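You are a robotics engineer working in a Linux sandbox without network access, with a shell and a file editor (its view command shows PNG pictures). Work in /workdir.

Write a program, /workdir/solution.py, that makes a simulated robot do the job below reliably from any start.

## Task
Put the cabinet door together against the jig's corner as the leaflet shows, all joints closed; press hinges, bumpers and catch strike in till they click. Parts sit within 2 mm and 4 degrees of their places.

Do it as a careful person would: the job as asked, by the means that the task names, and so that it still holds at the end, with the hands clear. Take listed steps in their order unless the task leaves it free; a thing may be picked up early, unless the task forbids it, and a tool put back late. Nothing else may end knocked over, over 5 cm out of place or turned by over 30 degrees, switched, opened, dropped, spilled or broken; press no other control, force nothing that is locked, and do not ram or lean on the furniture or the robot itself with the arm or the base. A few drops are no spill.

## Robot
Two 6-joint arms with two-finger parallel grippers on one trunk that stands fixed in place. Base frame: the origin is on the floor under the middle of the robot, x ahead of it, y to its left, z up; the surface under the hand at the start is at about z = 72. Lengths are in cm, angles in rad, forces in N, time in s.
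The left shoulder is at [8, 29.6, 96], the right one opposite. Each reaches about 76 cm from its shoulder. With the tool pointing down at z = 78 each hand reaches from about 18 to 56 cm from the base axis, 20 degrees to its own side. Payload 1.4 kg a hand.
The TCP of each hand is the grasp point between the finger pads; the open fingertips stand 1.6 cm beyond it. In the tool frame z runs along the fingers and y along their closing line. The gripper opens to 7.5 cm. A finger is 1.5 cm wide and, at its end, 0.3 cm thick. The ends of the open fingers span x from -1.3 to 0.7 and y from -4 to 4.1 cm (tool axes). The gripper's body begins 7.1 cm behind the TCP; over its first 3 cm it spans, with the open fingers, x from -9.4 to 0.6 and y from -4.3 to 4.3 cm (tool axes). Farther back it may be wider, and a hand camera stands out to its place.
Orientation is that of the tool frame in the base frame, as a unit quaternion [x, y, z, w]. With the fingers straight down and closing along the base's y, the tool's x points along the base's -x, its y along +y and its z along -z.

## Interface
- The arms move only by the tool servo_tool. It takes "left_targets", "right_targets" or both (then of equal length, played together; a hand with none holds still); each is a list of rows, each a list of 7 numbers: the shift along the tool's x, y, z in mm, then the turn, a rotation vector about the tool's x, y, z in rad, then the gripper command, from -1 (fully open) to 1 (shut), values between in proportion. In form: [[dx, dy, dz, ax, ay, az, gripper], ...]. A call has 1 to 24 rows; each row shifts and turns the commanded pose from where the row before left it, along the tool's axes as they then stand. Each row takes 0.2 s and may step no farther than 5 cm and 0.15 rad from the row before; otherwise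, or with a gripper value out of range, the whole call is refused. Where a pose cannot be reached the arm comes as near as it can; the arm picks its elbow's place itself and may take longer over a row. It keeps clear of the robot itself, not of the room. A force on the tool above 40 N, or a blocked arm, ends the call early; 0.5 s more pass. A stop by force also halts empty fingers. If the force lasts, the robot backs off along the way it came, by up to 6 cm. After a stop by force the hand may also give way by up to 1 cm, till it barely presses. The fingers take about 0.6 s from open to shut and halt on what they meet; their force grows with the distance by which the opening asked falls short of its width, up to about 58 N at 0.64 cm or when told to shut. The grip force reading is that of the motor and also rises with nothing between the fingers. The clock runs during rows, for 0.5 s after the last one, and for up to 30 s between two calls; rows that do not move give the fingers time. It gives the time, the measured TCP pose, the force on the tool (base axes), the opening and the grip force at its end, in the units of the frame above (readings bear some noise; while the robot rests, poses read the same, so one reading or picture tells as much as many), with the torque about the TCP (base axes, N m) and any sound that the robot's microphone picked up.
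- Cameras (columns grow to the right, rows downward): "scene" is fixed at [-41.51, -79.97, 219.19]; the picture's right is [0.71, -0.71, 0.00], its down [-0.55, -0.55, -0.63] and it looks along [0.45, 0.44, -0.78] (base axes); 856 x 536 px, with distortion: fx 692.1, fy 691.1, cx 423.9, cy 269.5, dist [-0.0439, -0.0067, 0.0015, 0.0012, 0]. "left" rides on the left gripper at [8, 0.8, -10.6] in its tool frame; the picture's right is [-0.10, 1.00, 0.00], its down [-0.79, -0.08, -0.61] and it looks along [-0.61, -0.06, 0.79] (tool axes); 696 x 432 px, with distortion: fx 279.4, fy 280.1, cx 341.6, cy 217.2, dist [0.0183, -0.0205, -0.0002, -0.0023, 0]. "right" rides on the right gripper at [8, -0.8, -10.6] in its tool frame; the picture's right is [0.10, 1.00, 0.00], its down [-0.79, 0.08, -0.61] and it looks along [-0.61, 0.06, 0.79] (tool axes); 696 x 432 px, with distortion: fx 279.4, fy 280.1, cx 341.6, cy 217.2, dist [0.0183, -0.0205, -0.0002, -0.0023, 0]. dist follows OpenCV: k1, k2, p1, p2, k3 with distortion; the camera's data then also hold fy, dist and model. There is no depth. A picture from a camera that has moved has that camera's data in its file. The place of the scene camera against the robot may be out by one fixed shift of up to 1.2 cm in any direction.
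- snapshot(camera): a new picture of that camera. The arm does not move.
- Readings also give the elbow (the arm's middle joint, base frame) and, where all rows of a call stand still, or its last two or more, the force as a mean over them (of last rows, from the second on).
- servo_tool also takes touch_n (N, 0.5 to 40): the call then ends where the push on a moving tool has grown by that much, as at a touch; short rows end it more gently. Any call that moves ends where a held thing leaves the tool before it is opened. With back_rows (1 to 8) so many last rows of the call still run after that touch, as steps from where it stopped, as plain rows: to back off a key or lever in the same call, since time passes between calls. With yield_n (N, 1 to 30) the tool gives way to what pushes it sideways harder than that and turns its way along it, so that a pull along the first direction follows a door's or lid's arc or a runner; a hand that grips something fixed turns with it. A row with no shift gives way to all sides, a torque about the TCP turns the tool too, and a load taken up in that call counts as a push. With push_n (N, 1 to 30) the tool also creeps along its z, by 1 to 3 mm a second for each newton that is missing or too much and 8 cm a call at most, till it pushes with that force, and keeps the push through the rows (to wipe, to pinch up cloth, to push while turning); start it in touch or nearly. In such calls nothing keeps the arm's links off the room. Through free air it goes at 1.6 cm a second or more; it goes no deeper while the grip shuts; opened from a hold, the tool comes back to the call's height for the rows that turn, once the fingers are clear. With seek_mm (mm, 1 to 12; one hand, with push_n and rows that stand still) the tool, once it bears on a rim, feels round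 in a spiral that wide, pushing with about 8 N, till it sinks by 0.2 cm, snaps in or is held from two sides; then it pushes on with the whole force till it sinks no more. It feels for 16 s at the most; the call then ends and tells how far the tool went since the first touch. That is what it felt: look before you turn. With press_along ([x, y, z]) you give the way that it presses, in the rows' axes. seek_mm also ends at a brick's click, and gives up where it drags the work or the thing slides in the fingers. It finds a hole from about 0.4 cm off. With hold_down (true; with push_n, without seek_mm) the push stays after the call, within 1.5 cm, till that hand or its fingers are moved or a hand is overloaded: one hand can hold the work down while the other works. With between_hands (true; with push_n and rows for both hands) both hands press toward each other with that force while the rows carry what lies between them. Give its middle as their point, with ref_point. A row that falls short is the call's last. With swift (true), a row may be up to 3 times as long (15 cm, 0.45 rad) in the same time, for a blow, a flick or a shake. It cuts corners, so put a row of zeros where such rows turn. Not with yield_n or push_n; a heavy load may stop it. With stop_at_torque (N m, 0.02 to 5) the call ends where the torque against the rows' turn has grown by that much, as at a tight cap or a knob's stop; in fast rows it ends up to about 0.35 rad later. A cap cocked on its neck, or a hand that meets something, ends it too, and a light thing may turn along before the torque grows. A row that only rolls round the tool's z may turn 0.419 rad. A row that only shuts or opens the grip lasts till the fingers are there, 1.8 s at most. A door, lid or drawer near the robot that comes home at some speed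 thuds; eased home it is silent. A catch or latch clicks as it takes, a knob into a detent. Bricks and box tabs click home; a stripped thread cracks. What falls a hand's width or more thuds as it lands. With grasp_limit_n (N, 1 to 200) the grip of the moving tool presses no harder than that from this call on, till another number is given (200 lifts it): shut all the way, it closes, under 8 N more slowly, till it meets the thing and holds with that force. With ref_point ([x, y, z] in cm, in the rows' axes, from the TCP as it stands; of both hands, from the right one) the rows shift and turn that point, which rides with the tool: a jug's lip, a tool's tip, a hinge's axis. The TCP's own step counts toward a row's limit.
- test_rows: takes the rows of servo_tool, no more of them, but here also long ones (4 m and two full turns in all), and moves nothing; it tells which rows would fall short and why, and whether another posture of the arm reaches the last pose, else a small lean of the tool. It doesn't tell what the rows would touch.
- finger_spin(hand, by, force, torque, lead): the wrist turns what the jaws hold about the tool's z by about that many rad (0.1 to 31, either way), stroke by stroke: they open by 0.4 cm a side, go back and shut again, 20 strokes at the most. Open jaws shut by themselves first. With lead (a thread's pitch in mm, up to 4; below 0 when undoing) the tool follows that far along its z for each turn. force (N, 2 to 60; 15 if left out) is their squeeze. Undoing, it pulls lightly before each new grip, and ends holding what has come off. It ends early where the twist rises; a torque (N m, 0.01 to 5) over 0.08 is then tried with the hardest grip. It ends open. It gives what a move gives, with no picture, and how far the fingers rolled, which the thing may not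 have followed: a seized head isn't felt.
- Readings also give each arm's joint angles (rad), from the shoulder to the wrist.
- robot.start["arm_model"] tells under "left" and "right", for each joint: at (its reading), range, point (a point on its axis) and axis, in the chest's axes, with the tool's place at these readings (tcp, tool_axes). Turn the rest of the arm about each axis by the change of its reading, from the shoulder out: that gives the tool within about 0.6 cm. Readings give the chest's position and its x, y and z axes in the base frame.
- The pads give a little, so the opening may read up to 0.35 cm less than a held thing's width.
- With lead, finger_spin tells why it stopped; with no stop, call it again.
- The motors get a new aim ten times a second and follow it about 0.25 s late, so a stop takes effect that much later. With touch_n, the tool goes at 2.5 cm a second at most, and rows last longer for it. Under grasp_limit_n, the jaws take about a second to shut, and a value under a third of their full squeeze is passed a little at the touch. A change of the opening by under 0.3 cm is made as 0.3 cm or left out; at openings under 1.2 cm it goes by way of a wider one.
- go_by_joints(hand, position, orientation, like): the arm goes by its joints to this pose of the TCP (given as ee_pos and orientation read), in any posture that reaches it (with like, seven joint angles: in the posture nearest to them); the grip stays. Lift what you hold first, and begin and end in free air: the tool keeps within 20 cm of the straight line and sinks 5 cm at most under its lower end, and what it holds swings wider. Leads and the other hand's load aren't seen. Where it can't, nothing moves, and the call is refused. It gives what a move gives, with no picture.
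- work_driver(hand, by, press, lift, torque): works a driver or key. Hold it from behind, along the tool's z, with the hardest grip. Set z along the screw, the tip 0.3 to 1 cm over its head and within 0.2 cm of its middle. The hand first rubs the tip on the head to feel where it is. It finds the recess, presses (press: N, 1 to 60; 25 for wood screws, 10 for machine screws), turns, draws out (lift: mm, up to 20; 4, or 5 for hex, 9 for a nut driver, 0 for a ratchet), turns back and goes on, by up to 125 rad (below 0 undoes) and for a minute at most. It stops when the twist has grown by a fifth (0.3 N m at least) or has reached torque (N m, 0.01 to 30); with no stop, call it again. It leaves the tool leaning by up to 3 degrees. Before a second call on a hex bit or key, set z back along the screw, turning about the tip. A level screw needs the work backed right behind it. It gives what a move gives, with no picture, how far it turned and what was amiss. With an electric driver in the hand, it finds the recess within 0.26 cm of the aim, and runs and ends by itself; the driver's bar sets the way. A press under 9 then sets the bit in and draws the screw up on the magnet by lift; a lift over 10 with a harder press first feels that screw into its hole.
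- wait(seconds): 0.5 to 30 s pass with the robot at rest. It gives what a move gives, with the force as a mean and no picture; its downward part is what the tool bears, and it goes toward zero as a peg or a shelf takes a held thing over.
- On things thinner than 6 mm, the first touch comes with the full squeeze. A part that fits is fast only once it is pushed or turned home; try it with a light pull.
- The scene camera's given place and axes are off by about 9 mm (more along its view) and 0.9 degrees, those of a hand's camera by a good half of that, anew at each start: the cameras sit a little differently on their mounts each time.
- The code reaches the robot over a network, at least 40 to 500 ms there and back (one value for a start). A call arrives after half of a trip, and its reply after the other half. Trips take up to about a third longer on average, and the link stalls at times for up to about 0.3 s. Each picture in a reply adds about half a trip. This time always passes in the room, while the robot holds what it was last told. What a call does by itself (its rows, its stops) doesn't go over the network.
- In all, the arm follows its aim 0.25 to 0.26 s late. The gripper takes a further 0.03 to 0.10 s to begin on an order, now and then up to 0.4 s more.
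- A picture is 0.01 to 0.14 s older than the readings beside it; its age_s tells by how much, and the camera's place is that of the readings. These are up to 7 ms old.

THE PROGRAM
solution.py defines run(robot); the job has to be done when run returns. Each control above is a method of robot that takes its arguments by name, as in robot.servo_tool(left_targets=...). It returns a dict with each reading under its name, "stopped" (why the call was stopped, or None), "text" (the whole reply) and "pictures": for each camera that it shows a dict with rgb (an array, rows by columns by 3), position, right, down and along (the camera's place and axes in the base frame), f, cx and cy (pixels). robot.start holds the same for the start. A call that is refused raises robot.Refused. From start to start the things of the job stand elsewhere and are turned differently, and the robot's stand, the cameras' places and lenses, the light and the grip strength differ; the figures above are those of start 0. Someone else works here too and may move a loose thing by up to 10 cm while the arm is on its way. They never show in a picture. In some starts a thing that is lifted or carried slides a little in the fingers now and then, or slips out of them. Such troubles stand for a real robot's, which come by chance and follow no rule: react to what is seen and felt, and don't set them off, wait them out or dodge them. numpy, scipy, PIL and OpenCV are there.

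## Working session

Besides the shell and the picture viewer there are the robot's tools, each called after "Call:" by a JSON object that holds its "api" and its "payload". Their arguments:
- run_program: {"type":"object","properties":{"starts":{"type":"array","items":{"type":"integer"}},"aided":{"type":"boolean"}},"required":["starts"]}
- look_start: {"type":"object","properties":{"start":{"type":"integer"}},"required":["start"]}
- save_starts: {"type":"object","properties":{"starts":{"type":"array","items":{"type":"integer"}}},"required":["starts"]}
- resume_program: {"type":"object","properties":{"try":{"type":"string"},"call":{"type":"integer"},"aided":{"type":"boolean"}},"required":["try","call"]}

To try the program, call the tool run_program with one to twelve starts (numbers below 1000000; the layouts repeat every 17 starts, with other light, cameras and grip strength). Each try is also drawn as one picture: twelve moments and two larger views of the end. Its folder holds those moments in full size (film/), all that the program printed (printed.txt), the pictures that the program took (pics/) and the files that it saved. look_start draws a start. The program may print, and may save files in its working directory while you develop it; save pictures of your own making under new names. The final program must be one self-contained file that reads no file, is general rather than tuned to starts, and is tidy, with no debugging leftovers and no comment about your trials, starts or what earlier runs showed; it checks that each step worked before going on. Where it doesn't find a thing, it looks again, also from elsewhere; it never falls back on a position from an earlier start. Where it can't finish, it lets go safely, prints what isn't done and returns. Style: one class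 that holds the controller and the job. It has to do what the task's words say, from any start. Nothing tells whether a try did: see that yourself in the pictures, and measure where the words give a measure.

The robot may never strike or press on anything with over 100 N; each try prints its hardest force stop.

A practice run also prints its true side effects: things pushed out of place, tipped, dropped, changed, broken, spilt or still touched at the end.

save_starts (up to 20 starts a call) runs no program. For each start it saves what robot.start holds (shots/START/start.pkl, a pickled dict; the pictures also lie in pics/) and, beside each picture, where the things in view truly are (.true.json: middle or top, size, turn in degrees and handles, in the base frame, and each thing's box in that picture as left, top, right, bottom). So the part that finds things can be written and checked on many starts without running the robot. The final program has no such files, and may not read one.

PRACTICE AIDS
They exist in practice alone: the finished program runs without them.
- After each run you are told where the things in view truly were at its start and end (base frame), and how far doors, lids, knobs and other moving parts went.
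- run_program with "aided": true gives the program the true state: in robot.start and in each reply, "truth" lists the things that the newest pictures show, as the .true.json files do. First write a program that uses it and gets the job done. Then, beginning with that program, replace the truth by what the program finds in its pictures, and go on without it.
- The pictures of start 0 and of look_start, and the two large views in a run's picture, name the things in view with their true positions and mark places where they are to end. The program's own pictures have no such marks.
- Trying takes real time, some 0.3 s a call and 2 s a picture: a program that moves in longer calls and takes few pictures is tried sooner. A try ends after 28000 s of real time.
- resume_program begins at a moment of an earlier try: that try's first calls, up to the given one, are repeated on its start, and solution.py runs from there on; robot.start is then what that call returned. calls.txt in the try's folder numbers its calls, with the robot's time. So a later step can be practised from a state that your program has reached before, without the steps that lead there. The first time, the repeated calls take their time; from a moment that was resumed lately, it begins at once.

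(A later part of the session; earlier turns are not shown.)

```bash
cd /workdir/dev/src; sed -n 420,871p 60_handle.py
```

```text
        raise RuntimeError(f"no hand gets the {thing.kind.name} to its place")

    def loosen(self, thing, goals, least):
        """Moves a thing that no hand can take to a goal, by at least this much, to the nearest place where one can."""
        kind, relief = thing.kind, self.relief(thing)
        grasps, costs, widths = grasps_of(kind, 7.5)
        shifts = np.multiply.outer(least + np.array([0, 1.5, 3.5, 6, 8.5]), apply(turned(Z, np.arange(0, 360, 22.5)), [X])).reshape(-1, 3)
        edge = apply(thing.pose, outline(kind))
        edge = edge[under(relief, edge)[:, 1] < edge[:, 2] + 0.5]
        swept = edge + np.multiply.outer(np.linspace(0.4, 1, 6), shifts)[:, :, None]
        ground = under(relief, edge)[:, 0].max()
        shifts = shifts[(under(relief, swept)[..., 1].max((0, 2)) < ground + 0.05) & (swept[-1, :, :, 0].min(1) > -30)]
        tools, efforts = (thing.pose @ kind.turns)[:, None] @ grasps, []
        level = (np.abs(tools[..., 2, 1]) < 0.3) & (tools[..., 2, 2] < -0.4)
        for arm in self.arms:
            ends = awkwardness(arm, relief, (goals[:, None] @ kind.turns).reshape(-1, 1, 4, 4) @ grasps, widths[0] + 0.35)
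            further = np.broadcast_to(costs + ends.min(0, initial=15), level.shape)[level]
            efforts.append(awkwardness(arm, relief, pose(shifts)[:, None] @ tools[level], widths[0] + 1.1) + further)
        efforts = np.min(efforts, (0, 2), initial=np.inf) + 0.6 * length(shifts)
        shifts = shifts[efforts.argsort()][:np.isfinite(efforts).sum()]
        self.note(" loosen", np.sort(efforts)[:6], shifts[:6, :2].round(1).tolist())
        if not len(shifts):
            raise RuntimeError(f"no hand gets at the {kind.name}")
        if kind.rims is None:
            self.shove(thing, shifts)
        else:
            self.drag(thing, shifts[0])
        self.find_again(thing)

    # ------------------------------------------------------------ hardware

    def insert(self, step, stile, seat):
        """Feels the held part into its hole, a point in the stile's frame, by drawing it across toward the jig's corner."""
        arm, thing, before = step.arm, step.arm.held, self.clicks
        tip, upright = thing.kind.points[:, 2].min() * Z, pose(turn=rotvec(inv(stile.pose) @ step.release))
        above = self.hover(arm, step.release @ arm.grasp, 3)
        if stile.kind is CATCH_STILE:
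            self.travel(arm, above)
            self.gauge(stile, arm)
        self.travel(arm, above)
        self.check_grasp(arm)
        closing = unit((step.release @ arm.grasp)[:3, 1] * (X + Y))
        way, side, _ = turned(Z, np.clip((np.degrees(np.arctan2(closing[0], -closing[1])) + 45) % 180 - 45, 15, 75))[:3, :3].T
        frame, aim = stile.pose, np.zeros(3)

        def tool_at(shift, turn=(0, 0, 0)):
            return pose(shift + aim) @ frame @ pose(seat, turn) @ upright @ pose(-tip) @ arm.grasp

        def offset():
            return apply(thing.pose, [tip])[0] - apply(frame, [seat])[0]

        self.touch(arm, tool_at(-0.9 * way))
        for attempt, aside in enumerate((0, 0, 0.12, -0.12, 0, 0.24, -0.24, 0.36, -0.36)):
            view = self.snapshot(arm)
            seen = self.refit(stile, [view], loose(0.4, 0.4, 0.5, 1))
            frame = frame if seen is None else seen
            if attempt == 0:
                thing.pose = pose(-offset()[2] * Z) @ thing.pose
                self.confirm(thing, [view], np.array([[*0.3 * np.cross(closing, Z), 0, 0, 0]]), reach=0.4)
                arm.grasp = inv(thing.pose) @ arm.tool
            level, start = offset()[2], aside * side - 0.35 * way
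            self.note(" at", offset() @ np.array([way, side, Z]).T, "way", way, "turn", np.degrees(rotvec(thing.pose @ inv(frame @ upright))))
            self.relax(arm)
            self.move((arm, pose(0.6 * Z) @ arm.tool, tool_at(start + 0.5 * (side + way) + 1.2 * Z), tool_at(start + 0.5 * Z),
                       tool_at(start - 0.15 * Z)), pace=0.4)
            self.note(" touched", aside, offset() @ np.array([way, side, Z]).T)
            self.move((arm, tool_at(start - 0.3 * Z)), force=0.7 * way - 2 * Z)
            for drag in (1.3, 2, 3):
                self.move((arm, tool_at(start + drag * 0.45 * way - 0.45 * Z)), pace=0.1, force=drag * way - 2 * Z)
                self.note(" swept", offset() @ np.array([way, side, Z]).T)
                if offset()[2] < level - 0.12 or offset() @ way > 0.25:
                    break
            for wiggle in np.radians([0 * Z, 5 * Z, -5 * Z, 3 * side, -3 * side, 3 * way, -3 * way]):
                if level + 0.42 * tip[2] < offset()[2] < level - 0.12:
                    self.move((arm, tool_at(offset() - aim - 0.5 * Z, wiggle)), pace=0.4, force=0.7 * way - 2.5 * Z)
                    self.note(" wiggled", offset() @ np.array([way, side, Z]).T)
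            self.check_hold(arm)
            if offset()[2] < level - (0.5 if thing.kind is HINGE else 0.24) or self.clicks > before:
                shift_to(stile, pose(np.minimum(offset(), 0) * (X + Y)) @ stile.pose)
                return
            aim -= 0.5 * (offset() @ side - aside) * side
        raise RuntimeError(f"the {thing.kind.name} doesn't go into its hole")

    def bear_down(self, arm, tool):
        """Presses straight down at a pose, harder and harder till there is a click.

        An arm that is long held far off its command counts as blocked, so the hardest push is a short one.
        A held part would slide in the fingers under that, so only bare fingertips give it.
        """
        before = self.clicks
        give = np.abs(bearing(arm, forward(arm.hand, joints_for(arm, tool)), Z) / STIFFNESS).max()
        for force in np.linspace(6, min(0.16 / give, 22 if arm.held else 30), 5):
            free = self.move((arm, tool), force=-force * Z)
            self.note(" press", round(force), twist_between(tool, arm.tool)[:3], self.reply[f"{arm.hand}_ft_force"])
            if self.clicks > before or not free:
                return
        if not arm.held:
            self.play((arm, reachable_steps(arm.command, self.commands(arm, np.array([tool, tool]), -48 * Z)[[-1] * 8])))
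            self.note(" jab", twist_between(tool, arm.tool)[:3], self.reply[f"{arm.hand}_ft_force"])

    def fingertips_on(self, thing, spots, attitudes=ATTITUDES, opening=0):
        """The hand that can best bear down on each of these spots of a thing, and its pose with the fingertips at the origin."""
        tips = apply(attitudes, finger_points(0, FINGER[:1], np.linspace(0, 1, 5)).reshape(-1, 3))
        weights = np.exp(-12 * (tips[..., 2:] - tips[..., 2:].min(1, keepdims=True)))
        pads = (tips * weights).sum(1) / weights.sum(1) * (X + Y) + np.outer(lowest(attitudes), Z)
        bases, relief = pose(-pads) @ attitudes, self.relief(thing)
        tools = pose(spots)[:, None] @ bases
        levers = length(apply(bases, [WRIST + LINKS[4]])[:, 0, :2])
        costs = [(awkwardness(arm, relief, tools, opening) + 9 * (room(arm, relief - 9, pose([-1, 0, -5]) @ tools, 0) < 0.3)).max(0)
                 + levers + 10 * attitudes[:, 2, 1] ** 2 + 3 * arm.parked + np.abs(joints_for(arm, tools[0]) - arm.joints).max(1)
                 for arm in self.arms]
        side, best = np.unravel_index(np.argmin(costs), np.shape(costs))
        self.note(" fingertips", side, attitudes[best][:3, 2].round(2), np.min(costs).round(1))
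        if np.isinf(np.min(costs)):
            raise RuntimeError(f"no hand can bear down on the {thing.kind.name}")
        return self.arms[side], bases[best]

    def press(self, thing, stile, shifts):
        """Presses a piece of hardware with the fingertips, at these shifts from its middle, till it clicks.

        They bear on its head, or on a hinge's plate either side of its arm.
        """
        if thing.kind is HINGE:
            top, attitudes, opening = [-0.6, 0, 0.4], aimed(0, 0, 0, *grid([0, 180], np.arange(-45, 61, 5)).T), 3.6
        else:
            top, attitudes, opening = (thing.kind.points[:, 2].max() + 0.2) * Z, ATTITUDES, 0
        before, spot = self.clicks, apply(thing.pose, [top])
        arm, base = self.fingertips_on(thing, spot, attitudes, opening)
        self.set_fingers(3.6, arm)
        above = self.hover(arm, pose(spot[0]) @ base, 3)
        self.travel(arm, above)
        view = self.snapshot(arm)
        seen = self.refit(stile, [view], loose(0.6, 0.4, 0, 2), 0.8)
        error = np.eye(4) if seen is None else seen @ inv(stile.pose)
        view.pose = pose(-0.1 * Z) @ inv(error) @ view.pose
        frame = self.refit(thing, [view], loose(0.15, 0.08, 0, 0))
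        if frame is None:
            thing.home = self.refit(thing, self.look(spot[0], 20, 2), loose(0.4, 0.2, 0, 0), least=0.42) is not None
            if not thing.home:
                raise RuntimeError(f"the {thing.kind.name} isn't in its hole")
            frame = thing.pose
            self.travel(arm, above)
        self.set_fingers(opening, arm)
        for tool in error @ pose(spot + shifts + 0.7 * (frame - thing.pose)[:3, 3] * (X + Y)) @ base:
            for _ in range(2):
                self.descend(arm, pose(-0.2 * Z) @ tool, 0.8)
                if length((arm.tool - tool)[:2] @ np.r_[FINGERTIP, 1]) < 0.15:
                    break
            self.bear_down(arm, pose(-0.3 * Z) @ tool)
            self.relax(arm)
            if self.clicks > before:
                break
        self.lift(arm, min(top_of(thing) - spot[0, 2] + 4, 8))

    def drag(self, thing, shift):
        """Draws a board over the bench with the fingertips pressed on its middle."""
        top = apply(thing.pose, [thing.kind.half[2] * Z + 0.8 * X * (thing.kind is CATCH_STILE)])[0]
        arm, base = self.fingertips_on(thing, [top, top + shift])
        self.set_fingers(0, arm)
        self.travel(arm, self.hover(arm, pose(top) @ base, 3))
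        self.touch(arm, pose(top) @ base)
        start, way = arm.tool, unit(shift)
        self.move((arm, pose(-0.4 * Z) @ start), force=-6 * Z)
        for pull in (2, 3.5, 5):
            self.move((arm, pose(shift - 0.4 * Z) @ start), pace=0.5, force=pull * way - 6 * Z)
            self.note(" dragged", shift, twist_between(start, arm.tool))
            if (arm.tool - start)[:3, 3] @ way > length(shift) - 0.3:
                break
        self.move((arm, pose(-0.2 * Z) @ arm.tool), force=-4 * Z)
        self.relax(arm)
        shift_to(thing, pose((arm.tool - start)[:3, 3] * (X + Y)) @ thing.pose)
        self.lift(arm, 4)

    def shove(self, thing, shifts):
        """Pushes a piece of hardware over the bench with the shut fingertips, by the first of these shifts that a hand can."""
        relief, around = self.relief(thing), self.relief()
        floor = apply(thing.pose, thing.kind.points)[:, 2].min() + 0.5
        tools = pose(np.outer(floor - lowest(ATTITUDES), Z) + (thing.pose[:3, 3] - apply(ATTITUDES, [FINGERTIP])[:, 0]) * (X + Y)) @ ATTITUDES
        places = grid([1.5, 2.25, 3], [0, -1.9, 1.9] if thing.kind is HINGE else [0])
        for shift in shifts[:12]:
            way = unit(shift)
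            starts = pose(places @ [-way, np.cross(Z, way)])[:, None] @ tools
            ends = pose(shift + np.outer(places[:, 0] - 0.5, way))[:, None] @ starts
            costs = np.array([awkwardness(arm, around, starts, 0) for arm in self.arms]) + length(places)[:, None]
            for arm, cost in zip(self.arms, costs):
                able = np.isfinite(cost)
                cost[able] += np.max([awkwardness(arm, relief, starts[able] + part * (ends - starts)[able], 0) for part in (0.3, 0.6, 1)], 0)
            if np.isfinite(costs.min()):
                side, *best = np.unravel_index(costs.argmin(), costs.shape)
                arm, start, end = self.arms[side], starts[tuple(best)], ends[tuple(best)]
                self.note(" shove", arm.hand, shift, costs.min().round(1), places[best[0]], start[:3, 2], start[:3, 0])
                self.set_fingers(0, arm)
                self.travel(arm, self.hover(arm, start, 5))
                self.descend(arm, start, 1)
                self.move((arm, end), pace=0.3)
                self.move((arm, pose(-0.4 * way) @ arm.tool), pace=1)
                self.lift(arm, 5)
                thing.pose = pose(shift) @ thing.pose
                return
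        raise RuntimeError(f"no hand gets at the {thing.kind.name}")

    # ------------------------------------------------------------ pushing

    def behind(self, thing, way, travel):
        """Brings the shut fingertips down behind a board; returns the hand and the pose at which they would meet it."""
        kind, relief, around = thing.kind, self.relief(thing), self.relief()
        along, side = np.round(way @ thing.pose[:3, :3]), np.cross(Z, way)
        piece = min(kind.pieces, key=lambda piece: (piece @ along).min())
        face = apply(thing.pose, [along * (piece @ along).min()])[0]
        floor = max(under(around, face - 0.7 * way)[0], 0) + 0.3
        tips = apply(ATTITUDES, gripper_points(0)[0][:176]) + np.outer(floor - lowest(ATTITUDES), Z)[:, None]
        ahead = np.where(tips[..., 2] < apply(thing.pose, piece)[:, 2].max() + 0.1, tips @ way, -9)
        lead, touching = ahead.max(1), ahead > ahead.max(1, keepdims=True) - 0.05
        middle = (tips @ side * touching).sum(1) / touching.sum(1)
        width = np.where(touching, tips @ side - middle[:, None], 0).max(1)
        overhang = lead - ahead.max(1, where=tips[..., 2] < floor + 0.4, initial=-9)
        asides = np.array([[0.3], [0.8]])
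        tools = pose(face * (X + Y) - np.outer(lead, way) - np.outer(middle, side) + np.outer(floor - lowest(ATTITUDES), Z)
                     - asides[..., None] * (X + Y - np.abs(way))) @ ATTITUDES
        starts, ends = pose(-0.7 * way) @ tools, pose((travel - 0.8) * way) @ tools
        costs = np.array([awkwardness(arm, around, starts, 0) + awkwardness(arm, relief, ends, 0, 1) + 2 * arm.parked
                          + np.abs(joints_for(arm, starts) - arm.joints).max(-1) / 2 for arm in self.arms])
        costs += 4 * (1 + ATTITUDES[:, 2, 2]) + 20 * overhang - width + asides
        hand, *best = np.unravel_index(costs.argmin(), costs.shape)
        if np.isinf(costs.min()):
            raise RuntimeError(f"no hand can push the {kind.name}")
        arm, tool = self.arms[hand], tools[tuple(best)]
        self.note(" push", kind.name, way, arm.hand, "cost", costs.min().round(1), "tool", tool[:3, 2], tool[:3, 0], "aside", best[0], "travel %.2f" % travel)
        self.set_fingers(0, arm)
        self.travel(arm, self.hover(arm, pose(-0.7 * way) @ tool, 3))
        self.descend(arm, pose(-0.7 * way) @ tool, 0.6)
        return arm, tool

    def push(self, thing, way, force):
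        """Pushes a board along x or y to its goal: till it stands against this force, or with no force by sight."""
        start, travel = thing.pose, (thing.goal - thing.pose)[:3, 3] @ way
        if not force and travel < -0.2:
            return
        arm, tool = self.behind(thing, way, travel)
        end = pose(travel * way) @ tool

        def short():
            return (end - arm.tool)[:3] @ np.r_[FINGERTIP, 1] @ way

        if force:
            self.move((arm, end), pace=0.5, force=way)
            self.move((arm, end), force=force * way)
            self.note(" pushed", twist_between(end, arm.tool))
        else:
            aim = pose(-0.45 * way) @ end
            self.move((arm, aim), pace=0.4)
            thing.pose = pose(max(travel - short(), 0) * way) @ start
            view, tip = self.snapshot(arm), apply(arm.tool, [FINGERTIP])[0]
            end = pose((0.05 + (tip - apply(self.correction(view, tip), [tip])[0]) @ way) * way) @ end
            while 0.04 < short() and (aim - end)[:3, 3] @ way < 1.5:
                aim = pose(np.clip(0.7 * short(), 0.06, 0.4) * way) @ aim
                self.move((arm, aim), pace=0.4)
                self.note("  short %.2f" % short(), twist_between(aim, arm.tool)[:3])
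        shift_to(thing, pose(max(travel - max(short(), 0), 0) * way + way[0] * (thing.goal - start)[2, 3] * Z) @ start)
        met = short() > -0.6
        self.move((arm, pose(-0.5 * way) @ arm.tool), pace=1)
        self.lift(arm, 4)
        self.gauge(thing, arm if met else None)

    # ------------------------------------------------------------ the steps of the job

    def let_go(self):
        """Frees the hands and lifts them; a held thing is laid down where it was taken from."""
        for arm in self.arms:
            if arm.held and arm.opening > 0.5 and not arm.held.home:
                self.relax(arm)
                self.lift(arm, 4)
                self.put(arm, arm.origin)
            elif arm.held:
                self.release(arm)
            elif arm.tool[2, 3] < 8:
                self.relax(arm)
                self.lift(arm, 4)

    def attempt(self, step, thing, *details):
        """Does a step with a thing. If it fails, the hands let go, the thing is looked for, and the step begins anew."""
        for count in range(6):
            try:
                if count:
                    self.let_go()
                    if thing.home:
                        return
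                    self.find_again(thing)
                return step(thing, *details)
            except self.troubles as error:
                self.note("FAILED", repr(error))
                if self.step and self.step.thing is thing:
                    thing.tried.append(self.step)
                if count == 5:
                    raise

    def choose(self, kind, goals):
        """Of the loose things of a kind, the one that lies on top and is the easiest to take to a goal."""
        def effort(thing):
            step = self.plan(thing, goals, np.zeros(len(goals)))
            return (step.cost if step else 99) - 30 * top_of(thing) * (kind is PLANK)

        things = [thing for thing in self.all(kind) if not thing.home]
        return min(things, key=effort) if len(things) > 1 else things[0]

    def put_aside(self, thing):
        """Takes a piece of hardware off the jig."""
        _, stile, seat = next(row for row in SEATS if row[0] is thing.kind)
        goal = next(row[1] for row in DOOR if row[0] is stile) @ pose([seat])
        step = self.fetch(thing, goal, np.zeros(1), aside=True)
        self.put(step.arm, step.release)

    def seated(self, thing):
        """Whether a board is in its place; if it doesn't seem so, it is measured again from above."""
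        def within():
            self.note("SEATED", thing.kind.name, twist_between(thing.goal, thing.pose) * np.repeat([1, 57], 3))
            play = 0.5 if thing.kind is PLANK else 0.3
            return (np.abs(twist_between(thing.goal, thing.pose)) < [play, play, 0.3, 0.1, 0.1, 0.04]).all()

        if not within():
            self.gauge(thing)
        return within()

    def fit_board(self, thing, offsets, pushes):
        """Lays a board into the jig and pushes it home."""
        goal = thing.goal
        off = min(length(twist_between(goal, frame) * np.repeat([1, 15], 3)) for frame in thing.pose @ thing.kind.turns)
        if off > length(offsets[0]) + 0.5 or tilted(thing.pose) or (thing.pose - goal)[2, 3] > offsets[0][2] + 0.45:
            step = self.fetch(thing, pose(offsets) @ goal, np.arange(len(offsets)))
            self.put(step.arm, step.release)
            self.gauge(thing, step.arm)
        thing.pose = min(thing.pose @ thing.kind.turns, key=lambda frame: length(rotvec(frame @ inv(goal))))
        for _ in range(2):
            for way, force in pushes:
                self.push(thing, way, force)
            if self.seated(thing):
                thing.pose, thing.home = goal, True
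                return
        raise RuntimeError(f"the {thing.kind.name} doesn't go home")

    def mount(self, thing, stile, seat):
        """Puts a piece of hardware into its hole, unless it is there, and presses it till it clicks."""
        before = self.clicks
        try:
            if not thing.home:
                step = self.fetch(thing, pose([[0, 0, 0 if thing.kind is HINGE else 0.4]]) @ stile.pose @ pose(seat), np.zeros(1))
                self.insert(step, stile, seat)
                thing.home = True
                if thing.kind is HINGE and self.clicks == before:
                    self.bear_down(step.arm, pose(-0.2 * Z) @ step.arm.tool)
                self.release(step.arm)
            thing.pose = stile.pose @ pose(seat)
            for shifts in PRESSES:
                if self.clicks <= before:
                    self.press(thing, stile, shifts)
        finally:
            if self.clicks > before:
                thing.home = thing.clicked = True

    def clear_jig(self):
        for thing in self.things[2:]:
            if thing.kind in HARDWARE and near_jig(apply(thing.pose, thing.kind.points), 0):
                self.attempt(self.put_aside, thing)

    def build(self):
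        for kind, goal, offsets, pushes in DOOR[sum(thing.home for thing in self.things):]:
            thing = self.choose(kind, pose(offsets) @ goal)
            thing.goal = goal
            self.attempt(self.fit_board, thing, offsets, pushes)
            if len(self.anchors) < 3:
                self.anchors.append(thing)
            self.checkpoint(f"b{sum(thing.home for thing in self.things)}")

    def fit_hardware(self):
        """Mounts all hardware. While a click is lacking, or one piece was heard to pop out, they are pressed again."""
        fittings = []
        for kind, stile, seat in SEATS[sum(len(thing.riders) for thing in self.things):]:
            stile = self.all(stile)[0]
            thing = self.choose(kind, stile.pose @ pose([seat]))
            fittings.append((thing, stile, np.array(seat)))
            self.attempt(self.mount, *fittings[-1])
            thing.pose = stile.pose @ pose(seat)
            stile.riders.append(thing)
            self.checkpoint(f"h{sum(len(thing.riders) for thing in self.things)}")
        for fitting in sorted(fittings, key=lambda fitting: fitting[0].clicked):
            if self.clicks < len(SEATS):
                self.attempt(self.mount, *fitting)

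    def checkpoint(self, name):
        pass

    def close_up(self):
        """Pushes the frame together again, as fitting the hardware may have drawn it apart, and measures it."""
        hinge_stile, catch_stile = self.all(HINGE_STILE) + self.all(CATCH_STILE)
        for _ in range(3):
            try:
                self.gauge(catch_stile)
                for stile, way in ((hinge_stile, Y), (catch_stile, Y), (catch_stile, X)):
                    self.push(stile, way, 5)
                rail = min(self.all(RAIL), key=lambda rail: rail.pose[1, 3])
                self.gauge(rail)
                if rail.pose[1, 3] < rail.goal[1, 3] - 0.15:
                    self.push(rail, Y, 0)
                if all(map(self.seated, (hinge_stile, rail, catch_stile))):
                    return
            except self.troubles as error:
                self.note("FAILED", repr(error))
                self.let_go()
        raise RuntimeError("the frame's joints don't stay closed")

    def park(self, arm):
        side = HANDS[arm.hand]
        self.go(arm, base_of(arm) @ aimed(26, 50 * side, 92, 35 * side))
        arm.parked = True

    def leave(self):
        """Frees the hands after a failure. What cannot be laid back is lowered onto whatever is under it."""
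        with contextlib.suppress(*self.troubles):
            self.let_go()
        for arm in self.arms:
            with contextlib.suppress(*self.troubles):
                if arm.held:
                    points = apply(arm.held.pose, outline(arm.held.kind))
                    self.touch(arm, pose((under(self.relief(), points)[:, 0] - points[:, 2]).max() * Z) @ arm.tool)
                    self.release(arm)

    def run(self):
        try:
            self.calibrate_cameras()
            self.calibrate_arms()
            self.survey()
            self.checkpoint("cal")
            self.clear_jig()
            self.checkpoint("clear")
            self.build()
            self.fit_hardware()
            self.close_up()
            if self.clicks < len(SEATS):
                raise RuntimeError("not all of the hardware was heard to click in")
            print("The door is together, and its hardware has clicked in.")
        except self.troubles as error:
            missing = [kind.name for kind in (*BOARDS, *HARDWARE)]
            for thing in self.things:
                if thing.clicked if thing.kind.rims is None else thing.home:
                    missing.remove(thing.kind.name)
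            print(f"Not done: {error}. Still to be fitted: {', '.join(missing) or 'nothing'}.")
            self.checkpoint("x")
            self.leave()
        self.checkpoint("end")
        for arm in self.arms:
            with contextlib.suppress(*self.troubles):
                self.park(arm)
```

```bash
cd /workdir/dev/src; cat 00_head.py 15_parts.py 50_class.py 99_run.py
```

```text
"""Puts the plank door together in its jig and presses its hardware in.

Lengths are in cm. A pose is a 4 x 4 matrix in the base frame; most functions also take stacks of them.
The arms' readings are a few degrees off, so the job begins by calibrating both arms and their cameras
from pictures. Every part is then found in pictures, carried, pushed home and measured again.
"""
import contextlib
import itertools
from types import SimpleNamespace

import cv2
import numpy as np
from scipy import linalg, ndimage, optimize, sparse
from scipy.sparse.csgraph import connected_components
from scipy.spatial import ConvexHull
from scipy.spatial.transform import Rotation

X, Y, Z = np.eye(3)


# ---------------------------------------------------------------- poses

def pose(shift=(0, 0, 0), turn=(0, 0, 0)):
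    """The pose with this position and rotation vector."""
    shift, turn = np.broadcast_arrays(np.asarray(shift, float), np.asarray(turn, float))
    frame = np.zeros(shift.shape[:-1] + (4, 4))
    frame[..., :3, :3] = Rotation.from_rotvec(np.array(turn).reshape(-1, 3)).as_matrix().reshape(shift.shape + (3,))
    frame[..., :3, 3] = shift
    frame[..., 3, 3] = 1
    return frame


def turned(axis, degrees):
    return pose(turn=np.multiply.outer(np.radians(degrees), axis))


def inv(frame):
    back = np.zeros_like(frame)
    back[..., :3, :3] = np.swapaxes(frame[..., :3, :3], -1, -2)
    back[..., :3, 3:] = -back[..., :3, :3] @ frame[..., :3, 3:]
    back[..., 3, 3] = 1
    return back


def apply(frame, points):
    return np.asarray(points) @ np.swapaxes(frame[..., :3, :3], -1, -2) + frame[..., None, :3, 3]


def rotvec(frame):
    return Rotation.from_matrix(frame[..., :3, :3].reshape(-1, 3, 3)).as_rotvec().reshape(frame.shape[:-2] + (3,))


def nudged(frame, twist):
    """The pose shifted and turned about its own origin, both in base axes."""
    moved = pose(turn=twist[..., 3:]) @ frame
    moved[..., :3, 3] = frame[..., :3, 3] + twist[..., :3]
    return moved


def twist_between(start, end):
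    return np.concatenate([end[..., :3, 3] - start[..., :3, 3], rotvec(end @ inv(start))], -1)


def carried(start, end):
    """The matrix that turns a twist about one point into the same twist about another."""
    return np.block([[np.eye(3), np.cross(end - start, np.eye(3))], [np.zeros((3, 3)), np.eye(3)]])


def length(vectors):
    return np.linalg.norm(vectors, axis=-1)


def unit(vectors):
    return vectors / np.maximum(length(vectors), 1e-9)[..., None]


def grid(*axes):
    """All combinations of the given coordinates, one to a row."""
    return np.stack(np.meshgrid(*axes, indexing="ij"), -1).reshape(-1, len(axes)).astype(float)


# ---------------------------------------------------------------- the parts
# The jig's frame is the world: its origin is the inner corner on the plate, x runs to the far fence, y to the left one.

BENCH = -0.6
TABLE, WOOD, WHITE, PLATE, METAL, RUBBER = range(6)


def box(x, y, z, bevel=0.0):
    cuts = (1 - np.eye(3)) * bevel if bevel else np.zeros((1, 3))
    return np.concatenate([grid(*([low + cut, high - cut] for (low, high), cut in zip((x, y, z), row))) for row in cuts])


def lathe(profile, x=0.0, y=0.0, sides=16):
    """Points round an upright axis; the profile lists radii and heights."""
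    angles = np.arange(sides) * 2 * np.pi / sides
    return np.array([[x + r * np.cos(angle), y - r * np.sin(angle), z] for r, z in profile for angle in angles])


def rim(corners, closed=True, spacing=0.45, trim=0.25):
    """Points and directions along a polygon's sides. Seen from above, the light face lies to their left."""
    corners, rows = np.asarray(corners, float), []
    for start, end in zip(corners[:None if closed else -1], np.roll(corners, -1, 0)):
        span = length(end - start)
        places = np.linspace(trim, span - trim, int(span / spacing) + 1) if span > 3 * trim else [span / 2]
        rows += [[start + (end - start) * place / span, (end - start) / span] for place in places]
    return np.array(rows)


def top_rim(piece):
    (x0, y0, _), (x1, y1, z) = piece.min(0), piece.max(0)
    return rim([[x0, y0, z], [x1, y0, z], [x1, y1, z], [x0, y1, z]])


def shape(name, colour, pieces, rests=(0,), rims=None, turns=(0,), lengthwise=0 * X, **more):
    """A kind of thing: convex pieces, the tilts about its y at which it rests, and the turns that leave it the same."""
    points = np.concatenate(pieces)
    rests = np.array([pose(-apply(tilt, points)[:, 2].min() * Z) @ tilt for tilt in turned(Y, rests)])
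    faces = [np.unique(ConvexHull(piece).equations.round(5), axis=0) for piece in pieces]
    return SimpleNamespace(name=name, colour=colour, pieces=pieces, faces=faces, points=points, rests=rests, rims=rims,
                           middle=(points.min(0) + points.max(0)) / 2, turns=turned(Z, turns), lengthwise=lengthwise, **more)


def board(name, colour, size, holes=(), tongue=None):
    """A flat part with holes (x, y, radius) in its top.

    Its marks tell which way round it lies: they are spots in its holes, or where its groove cuts into its tongue.
    """
    half = np.array(size) / 2
    pieces = [box(*np.column_stack([-half, half]))]
    rims = [top_rim(pieces[0])] + [rim(lathe([(r, half[2])], x, y, 24 if r > 1 else 8)) for x, y, r in holes]
    marks = [[x + np.sign(x) * (r - 0.4), y, half[2]] for x, y, r in holes]
    if tongue is not None:
        pieces.append(tongue)
        marks += [[end * (half[0] + 0.38), 0.35 - half[1], tongue[:, 2].max()] for end in (-1, 1)]
    return shape(name, colour, pieces, rims=np.concatenate(rims), turns=(0,) if marks else (0, 180), half=half,
                 marks=np.array(marks), lengthwise=np.eye(3)[half.argmax()])


HINGE_STILE = board("hinge stile", WOOD, (5.5, 28, 1.9),
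                    holes=[hole for y in (-8, 8) for hole in ((0.5, y, 1.75), (-0.45, y - 2.35, 0.4), (-0.45, y + 2.35, 0.4))])
CATCH_STILE = board("catch stile", WOOD, (5.5, 28, 1.9), holes=[(-1, y, 0.41) for y in (-11.5, 0, 11.5)])
RAIL = board("rail", WOOD, (12, 5, 1.9), tongue=box((-6.7, 6.7), (-1.75, 2.5), (-0.3, 0.3)))
PLANK = board("plank", WHITE, (4.4, 19.4, 0.6))
BLOCK = board("block", WOOD, (2.5, 13, 1.5))
HINGE = shape("hinge", METAL, rests=(0, -105), pieces=[
    lathe([(1.53, -1.2), (1.73, -0.95), (1.73, 0)]), lathe([(1.88, 0), (1.88, 0.1)]), box((-1.9, 0.3), (-3.1, 3.1), (0, 0.1)),
    *(lathe([(0.28, -1), (0.39, -0.8), (0.39, 0)], -0.95, y, 8) for y in (-2.35, 2.35)),
    box((0.27, 0.95), (-0.64, 0.64), (0, 2)), box((-0.1, 1.3), (-0.85, 0.85), (1.5, 6.6), 0.12)])
BUMPER = shape("bumper", RUBBER, rests=(-90, 180, 0), turns=np.arange(-90, 90, 15), pieces=[
    lathe([(0.7, 0), (0.7, 0.85), (0.5, 1.1)]), lathe([(0.3, -0.9), (0.4, -0.75), (0.4, 0)])])
STRIKE = shape("catch strike", METAL, rests=(0, -90, 180), turns=np.arange(-90, 90, 15), pieces=[
    lathe([(0.9, 0), (0.9, 0.93), (0.84, 1)]), lathe([(0.32, -0.8), (0.4, -0.68), (0.4, 0)])])
STRIPS = [box((-16.72, -6.3), (y - 0.6, y + 0.6), (0, 0.62)) for y in (-9, -19)]
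FENCES = [box((0, 1.5), (-30.5, 1.5), (0, 1.2)), box((-26.5, 0), (0, 1.5), (0, 1.2))]
RACK = [box((x - 0.5, x + 0.5), (-53.7, -33.5), (BENCH, 0.3)) for x in (-10.2, -22.2)] + [box((-22, -10), (-34.5, -33.5), (BENCH, 0.3))]
JIG = shape("jig", PLATE, [box((-26.5, 1.5), (-30.5, 1.5), (BENCH, 0)), *STRIPS, *FENCES, *RACK], rims=np.concatenate(
    [*map(top_rim, STRIPS), rim([[-0.5, -30.5, 0], [-26.5, -30.5, 0], [-26.5, -0.5, 0]], False),
     rim([[0.07, -0.5, 0], [0.07, -29.5, 0]], False)]))
LEAN = np.array([0.47, 0, 0.883])
LEAFLET = shape("leaflet", WHITE, [np.concatenate([grid(np.linspace(-21.3, 21.3, 9), np.linspace(0, 30, 7), [-0.3]) @ [Y, LEAN, X],
                                                   grid([5, 10, 15, 19], [-21.3, 21.3], [0, 0.3])])],
                rims=rim([21 * Y + 14 * LEAN, 21 * Y, -21 * Y, -21 * Y + 14 * LEAN], False))
BOARDS = HINGE_STILE, CATCH_STILE, RAIL, RAIL, PLANK, PLANK, PLANK
HARDWARE = HINGE, HINGE, BUMPER, BUMPER, STRIKE
LOOK_ALIKE = {WOOD: [WOOD], WHITE: [WHITE], METAL: [WHITE, METAL, RUBBER], RUBBER: [METAL, RUBBER]}


# The boards in the leaflet's order: each one's place, where it may be let go from there, and the pushes that take it home.
# The grooves are deeper than the planks need, so a push of no force is stopped by sight; each plank moves the last one on.
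DOOR = [(HINGE_STILE, pose([-2.75, -14, 0.95]), grid([-4.75, -6.75, -8.75], [-1.4], [0.62]), [(Y, 5), (X, 5), (Y, 5)]),
        (RAIL, pose([-11.5, -2.5, 0.95]), [[-1.8, -1, 0]], [(Y, 5), (X, 5)]),
        (PLANK, pose([-7.25, -14, 0.92]), [[-1.75, -2.6, 0]], [(Y, 3), (X, 0)]),
        (PLANK, pose([-11.58, -14, 0.92]), [[-1.45, -2.6, 0]], [(Y, 3), (X, 0)]),
        (PLANK, pose([-15.9, -14, 0.92]), [[-0.3, -2.9, 0]], [(X, 0), (Y, 3), (X, 0)]),
        (RAIL, pose([-11.5, -25.6, 0.95], np.pi * Z), [[-1.7, -1.6, 0]], [(X, 4), (Y, 0), (X, 5)]),
        (CATCH_STILE, pose([-20.25, -14, 0.95]), [[-1.55, -1.3, 0]], [(Y, 5), (X, 5)])]
# The hardware in the leaflet's order: the stile that takes it, and the mouth of its hole there.
SEATS = [(HINGE, HINGE_STILE, [0.5, 8, 0.95]), (HINGE, HINGE_STILE, [0.5, -8, 0.95]), (STRIKE, CATCH_STILE, [-1, 0, 0.95]),
         (BUMPER, CATCH_STILE, [-1, 11.5, 0.95]), (BUMPER, CATCH_STILE, [-1, -11.5, 0.95])]
# Where the fingertips bear on it, from its middle, in two rounds: a push that is off the peg's line jams it.
PRESSES = np.array([[0 * X, 0.25 * X, -0.25 * X], [0 * Y, 0.25 * Y, -0.25 * Y]])


def thing_at(kind, frame):
    return SimpleNamespace(kind=kind, pose=frame, riders=[], tried=[], goal=None, home=False, clicked=False)


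def top_of(thing):
    return apply(thing.pose, thing.kind.points)[:, 2].max()


def near_jig(points, margin):
    """Whether any of these points is over the jig's plate or within a margin of it."""
    plate = JIG.pieces[0][:, :2]
    return (np.abs(points[..., :2] - plate.mean(0)) < np.ptp(plate, axis=0) / 2 + margin).all(-1).any(-1)


def shift_to(thing, frame):
    """Gives a thing a new pose; the hardware that sits in it goes along."""
    for rider in thing.riders:
        rider.pose = frame @ inv(thing.pose) @ rider.pose
    thing.pose = frame
# ---------------------------------------------------------------- the job

# Where the left hand looks from at first (x, y, z, yaw, pitch, lean); the right one does the same 50 cm to the right.
SURVEY = np.array([[30, 50, 86, 15, -8, 0], [45, 50, 87, 0, 25, 0], [40, 44, 86, -50, 10, 0], [30, 36, 92, -10, -20, 25],
                   [45, 28, 90, 0, 15, 0], [42, 20, 86, 40, 35, 0], [46, 12, 88, -15, 20, -20], [32, 12, 87, -65, -10, 0],
                   [28, 22, 88, 0, -22, 0], [36, 30, 88, 65, -5, 0], [40, 38, 86, -15, 42, -15]])
SWEEP = np.array([[-15, 20, 0], [8, 20, 0], [-13, -14, 0], [8, -38, 0], [10, -54, 0], [-2, -56, 0], [-15, -54, 0]])
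RAY = unit(np.array([-8, 0, 11.6]))  # in the tool's axes, the line of sight to the fingertips
SIGHT = np.array([-0.33, 0, 0.944])  # in the tool's axes, the line of sight that passes just under the fingertips
BENCH_LOW, BENCH_HIGH = np.array([-28, -67]), np.array([20, 31])


class DoorJob:
    def __init__(self, robot):
        self.robot, self.clicks, self.step = robot, 0, None
        self.troubles = RuntimeError, ValueError, cv2.error, robot.Refused
        self.arms = self.left, self.right = [SimpleNamespace(
            hand=hand, state=np.r_[JOINT_ERRORS.ravel(), np.zeros(12)], mount=drawn_mount(hand), bench=None, joints=None,
            drift=np.zeros(6), lead=np.zeros(6), trim=np.zeros(6), force=np.zeros(3), point=FINGERTIP, asked=FULL_OPENING,
            held=None, grasp=None, origin=None, parked=False)
            for hand in HANDS]
        self.read(robot.start)
        for arm in self.arms:
            arm.command = arm.reading
        self.things, self.anchors, self.wall = [], [], None
        self.clutter = np.full(np.round((MAP_HIGH - MAP_LOW) / CELL).astype(int), BENCH, np.float32)

    # ------------------------------------------------------------ controller

    def read(self, reply):
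        """Takes in a reply. The joints' readings are coarser than the tool's, so they are worked out from that."""
        for arm in self.arms:
            hand = arm.hand
            reading = pose(reply[f"{hand}_ee_pos"], Rotation.from_quat(reply[f"{hand}_orientation"]).as_rotvec())
            by_joints = forward(hand, np.delete(reply[f"{hand}_joint angles"], 2))[-1]
            arm.reading = nudged(reading, twist_between(reading, by_joints) * np.repeat([0, 0.5], 3))
            joints = inverse(hand, arm.reading)
            if arm.joints is not None:
                arm.drift = np.clip(arm.drift + (joints - arm.joints) / 0.004, -1, 1)
            arm.joints, arm.terms = joints, error_terms(arm, joints, arm.force)
            arm.tool = true_frames(hand, arm.state, joints, arm.terms)[-1]
            arm.opening = reply[f"{hand}_opening"]
            if arm.held:
                arm.held.pose = arm.tool @ inv(arm.grasp)
        self.reply = reply
        heard = reply.get("text", "").partition("heard:")[2].partition("\n")[0]
        self.clicks += ("snap" in heard or "click" in heard) - ("pop" in heard)

    def play(self, *moves, **options):
        """Plays paths of commanded poses, given as (arm, path); true if nothing stopped them."""
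        rows = {}
        for arm, path in moves:
            steps = inv(np.concatenate([[arm.command], path[:-1]])) @ path
            grip = np.full(len(path), 1 - 2 * arm.asked / FULL_OPENING)
            rows[f"{arm.hand}_targets"] = np.column_stack([10 * steps[:, :3, 3], rotvec(steps), grip]).tolist()
        for first in range(0, len(path), 24):
            self.read(self.robot.servo_tool(**{key: part[first:first + 24] for key, part in rows.items()}, **options))
            stopped = (self.reply["stopped"] or any(words in self.reply["text"] for words in ("out of reach", "commanded pose"))
                       or any(arm.held and arm.opening < 0.5 for arm, _ in moves))
            if stopped:
                self.note("STOPPED", self.reply["stopped"])
                break
        for arm, path in moves:
            arm.command = path[-1]
            if stopped:
                self.anchor(arm)
        return not stopped

    def anchor(self, arm):
        """Makes the commanded pose known again after a call that was cut short, by setting it to where the tool is."""
        arm.command, arm.lead, arm.force = arm.reading, np.zeros(6), np.zeros(3)
        try:
            self.read(self.robot.go_by_joints(
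                hand=arm.hand, position=arm.reading[:3, 3].tolist(), like=list(self.reply[f"{arm.hand}_joint angles"]),
                orientation=Rotation.from_matrix(arm.reading[:3, :3]).as_quat().tolist()))
        except self.robot.Refused as error:
            self.note("anchor refused", error)
            arm.trim = np.zeros(6)

    def commands(self, arm, path, force):
        """What to command so that the tool truly follows a path and comes to exert a force: the joints are soft."""
        joints, forces = joints_for(arm, path), np.linspace(arm.force, force, len(path))
        joints -= (error_terms(arm, joints, forces)[:, 1:] * arm.state[6:18].reshape(2, 6)).sum(1)
        give = bearing(arm, forward(arm.hand, joints), forces) / STIFFNESS
        for step, target in zip(np.diff(joints, axis=0), joints[1:]):
            arm.lead = np.clip(arm.lead + 3 * step, -FRICTION, FRICTION)
            target += arm.lead + arm.trim
        arm.force = np.array(force, float)
        return forward(arm.hand, np.clip(joints + give, *LIMITS + [[0.01], [-0.01]])[1:])[:, -1]

    def move(self, *ways, pace=4.0, force=(0, 0, 0), **options):
        """Moves each arm through its true poses, given as (arm, pose, ...), at so many cm a row; true unless stopped."""
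        paths = [[arm.tool] for arm, *_ in ways]
        for leg in range(1, len(ways[0])):
            for count in itertools.count(1 + int(length((force - ways[0][0].force) * [1, 1, 0.25]))):
                parts = [between(way[0], path[-1], way[leg], eased(count)) for way, path in zip(ways, paths)]
                steps = np.concatenate([inv(part[:-1]) @ part[1:] for part in parts])
                swings = np.concatenate([np.diff(joints_for(way[0], part)[:, :4], axis=0) for way, part in zip(ways, parts)])
                turn = max(length(rotvec(steps)).max(), np.abs(swings).max())
                if length(steps[:, :3, 3]).max() <= pace and turn <= min(0.12, pace / 15) or count > 70:
                    break
            for path, part in zip(paths, parts):
                path.extend(part[1:])
        moves = [(way[0], self.commands(way[0], np.array(path), force)) for way, path in zip(ways, paths)]
        moves = [(arm, np.concatenate([path, path[[-1, -1]]])) for arm, path in moves]
        for arm, _ in moves:
            arm.parked = False
        return self.play(*((arm, reachable_steps(arm.command, path)) for arm, path in moves), **options)

    def settle(self, arm, goal, tolerance=0.12):
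        """Corrects a free arm till its tool is at the goal; returns how far off it stays."""
        for _ in range(6):
            error = twist_between(arm.tool, goal)
            if length(error * np.repeat([1, 4], 3)) < tolerance or length(error[:3]) > 1.5:
                break
            arm.trim = np.clip(arm.trim + 0.55 * (joints_for(arm, goal) - joints_for(arm, arm.tool)), -0.04, 0.04)
            self.move((arm, goal))
        return length(arm.tool[:3, 3] - goal[:3, 3])

    def set_fingers(self, opening, *arms, **options):
        for arm in arms:
            arm.asked = float(np.clip(opening, 0, FULL_OPENING))
        self.play(*((arm, np.array([arm.command] * 3)) for arm in arms), **options)

    def rest(self, arm):
        for _ in range(4):
            before = arm.reading
            self.read(self.robot.wait(seconds=0.5))
            if length(before[:3, 3] - arm.reading[:3, 3]) < 0.1:
                break
            self.note("restless", length(before[:3, 3] - arm.reading[:3, 3]))

    def snapshot(self, arm):
        """A view from a hand's camera, once the arm has come to rest."""
        self.rest(arm)
        picture = self.robot.snapshot(camera=arm.hand)["pictures"][arm.hand]
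        lens = np.array([[picture["f"], 0, picture["cx"] - 0.5], [0, picture["fy"], picture["cy"] - 0.5], [0, 0, 1]])
        view = SimpleNamespace(hand=arm.hand, rgb=picture["rgb"], lens=lens, distortion=np.array(picture["dist"], float),
                               joints=arm.joints, terms=arm.terms, opening=arm.opening, pose=arm.tool @ arm.mount)
        view.clear = clear_of_gripper(view, arm.mount)
        if arm.bench is not None:
            view.tones = toned(view.rgb, arm.bench)
        return view

    # ------------------------------------------------------------ calibration and survey

    def calibrate_cameras(self):
        """Finds how each camera sits on its hand, by the fingers' outline against the wall."""
        least = dict.fromkeys(HANDS, np.inf)
        for height, pitch in ((104, 68), (110, 80), (101, 58)):
            self.move((self.left, aimed(40, 40, height, 0, pitch)), (self.right, aimed(40, -25, height, 0, pitch)))
            views = []
            for opening in (FULL_OPENING, 4):
                self.set_fingers(opening, *self.arms)
                views.append([self.snapshot(arm) for arm in self.arms])
            for arm, own in zip(self.arms, zip(*views)):
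                twist, misfit = mount_from_fingers(arm.hand, own)
                self.note("fingers", arm.hand, round(misfit, 2))
                if misfit < least[arm.hand]:
                    least[arm.hand], arm.state[18:24], arm.mount = misfit, twist, nudged(drawn_mount(arm.hand), twist)
            if max(least.values()) < 0.6:
                break

    def calibrate_arms(self):
        """Finds each arm's errors and the jig, whose frame is the world from here on."""
        self.set_fingers(0, *self.arms)
        for shift in ([0, 0, 0], [1, -4, 3], [-2, 4, 5]):
            views = []
            for stand in pose(shift) @ np.array([aimed(*row) for row in SURVEY]):
                self.move((self.left, stand), (self.right, pose(-50 * Y) @ stand))
                views.append([self.snapshot(arm) for arm in self.arms])
                if all(self.locate_jig(arm, list(own)) for arm, own in zip(self.arms, zip(*views))):
                    for arm in self.arms:
                        self.register(arm)
                    return
        raise RuntimeError("the jig isn't seen")

    def locate_jig(self, arm, views):
        """Works out an arm's errors from its views of the bench; true if they then show the jig."""
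        arm.views = views
        arm.prior, arm.information = calibration(views, arm.state[18:24], 73)
        for view, camera in zip(views, modelled_cameras(views, arm.prior)[0]):
            view.pose = camera
        side = 25 * HANDS[arm.hand]
        arm.bench = bench_tone(views, plane([25, side - 30], [62, side + 30], 0.7, 72))
        for view in views:
            view.tones = toned(view.rgb, arm.bench)
        jig, share = find_jig(views)
        self.note("jig", arm.hand, round(share, 2), jig[:3, 3])
        arm.prior[24:30] = np.r_[inv(jig)[:3, 3], rotvec(inv(jig))]
        arm.information[24:30, 24:30] = np.diag(np.repeat([1, 0.015], 3) ** -2)
        return share > 0.5

    def register(self, arm, boards=()):
        """Improves an arm's calibration by the edges of the jig and of these boards in its first views."""
        things = [(JIG, np.eye(4), np.zeros((0, 6)))] + [(thing.kind, thing.pose, freedom_of(thing.kind, thing.pose)) for thing in boards]
        state = registration(arm.views, arm.prior, arm.information, things)
        arm.state, arm.mount = state[:30], nudged(drawn_mount(arm.hand), state[18:24])
        self.read(self.reply)


def run(robot):
    DoorJob(robot).run()
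```

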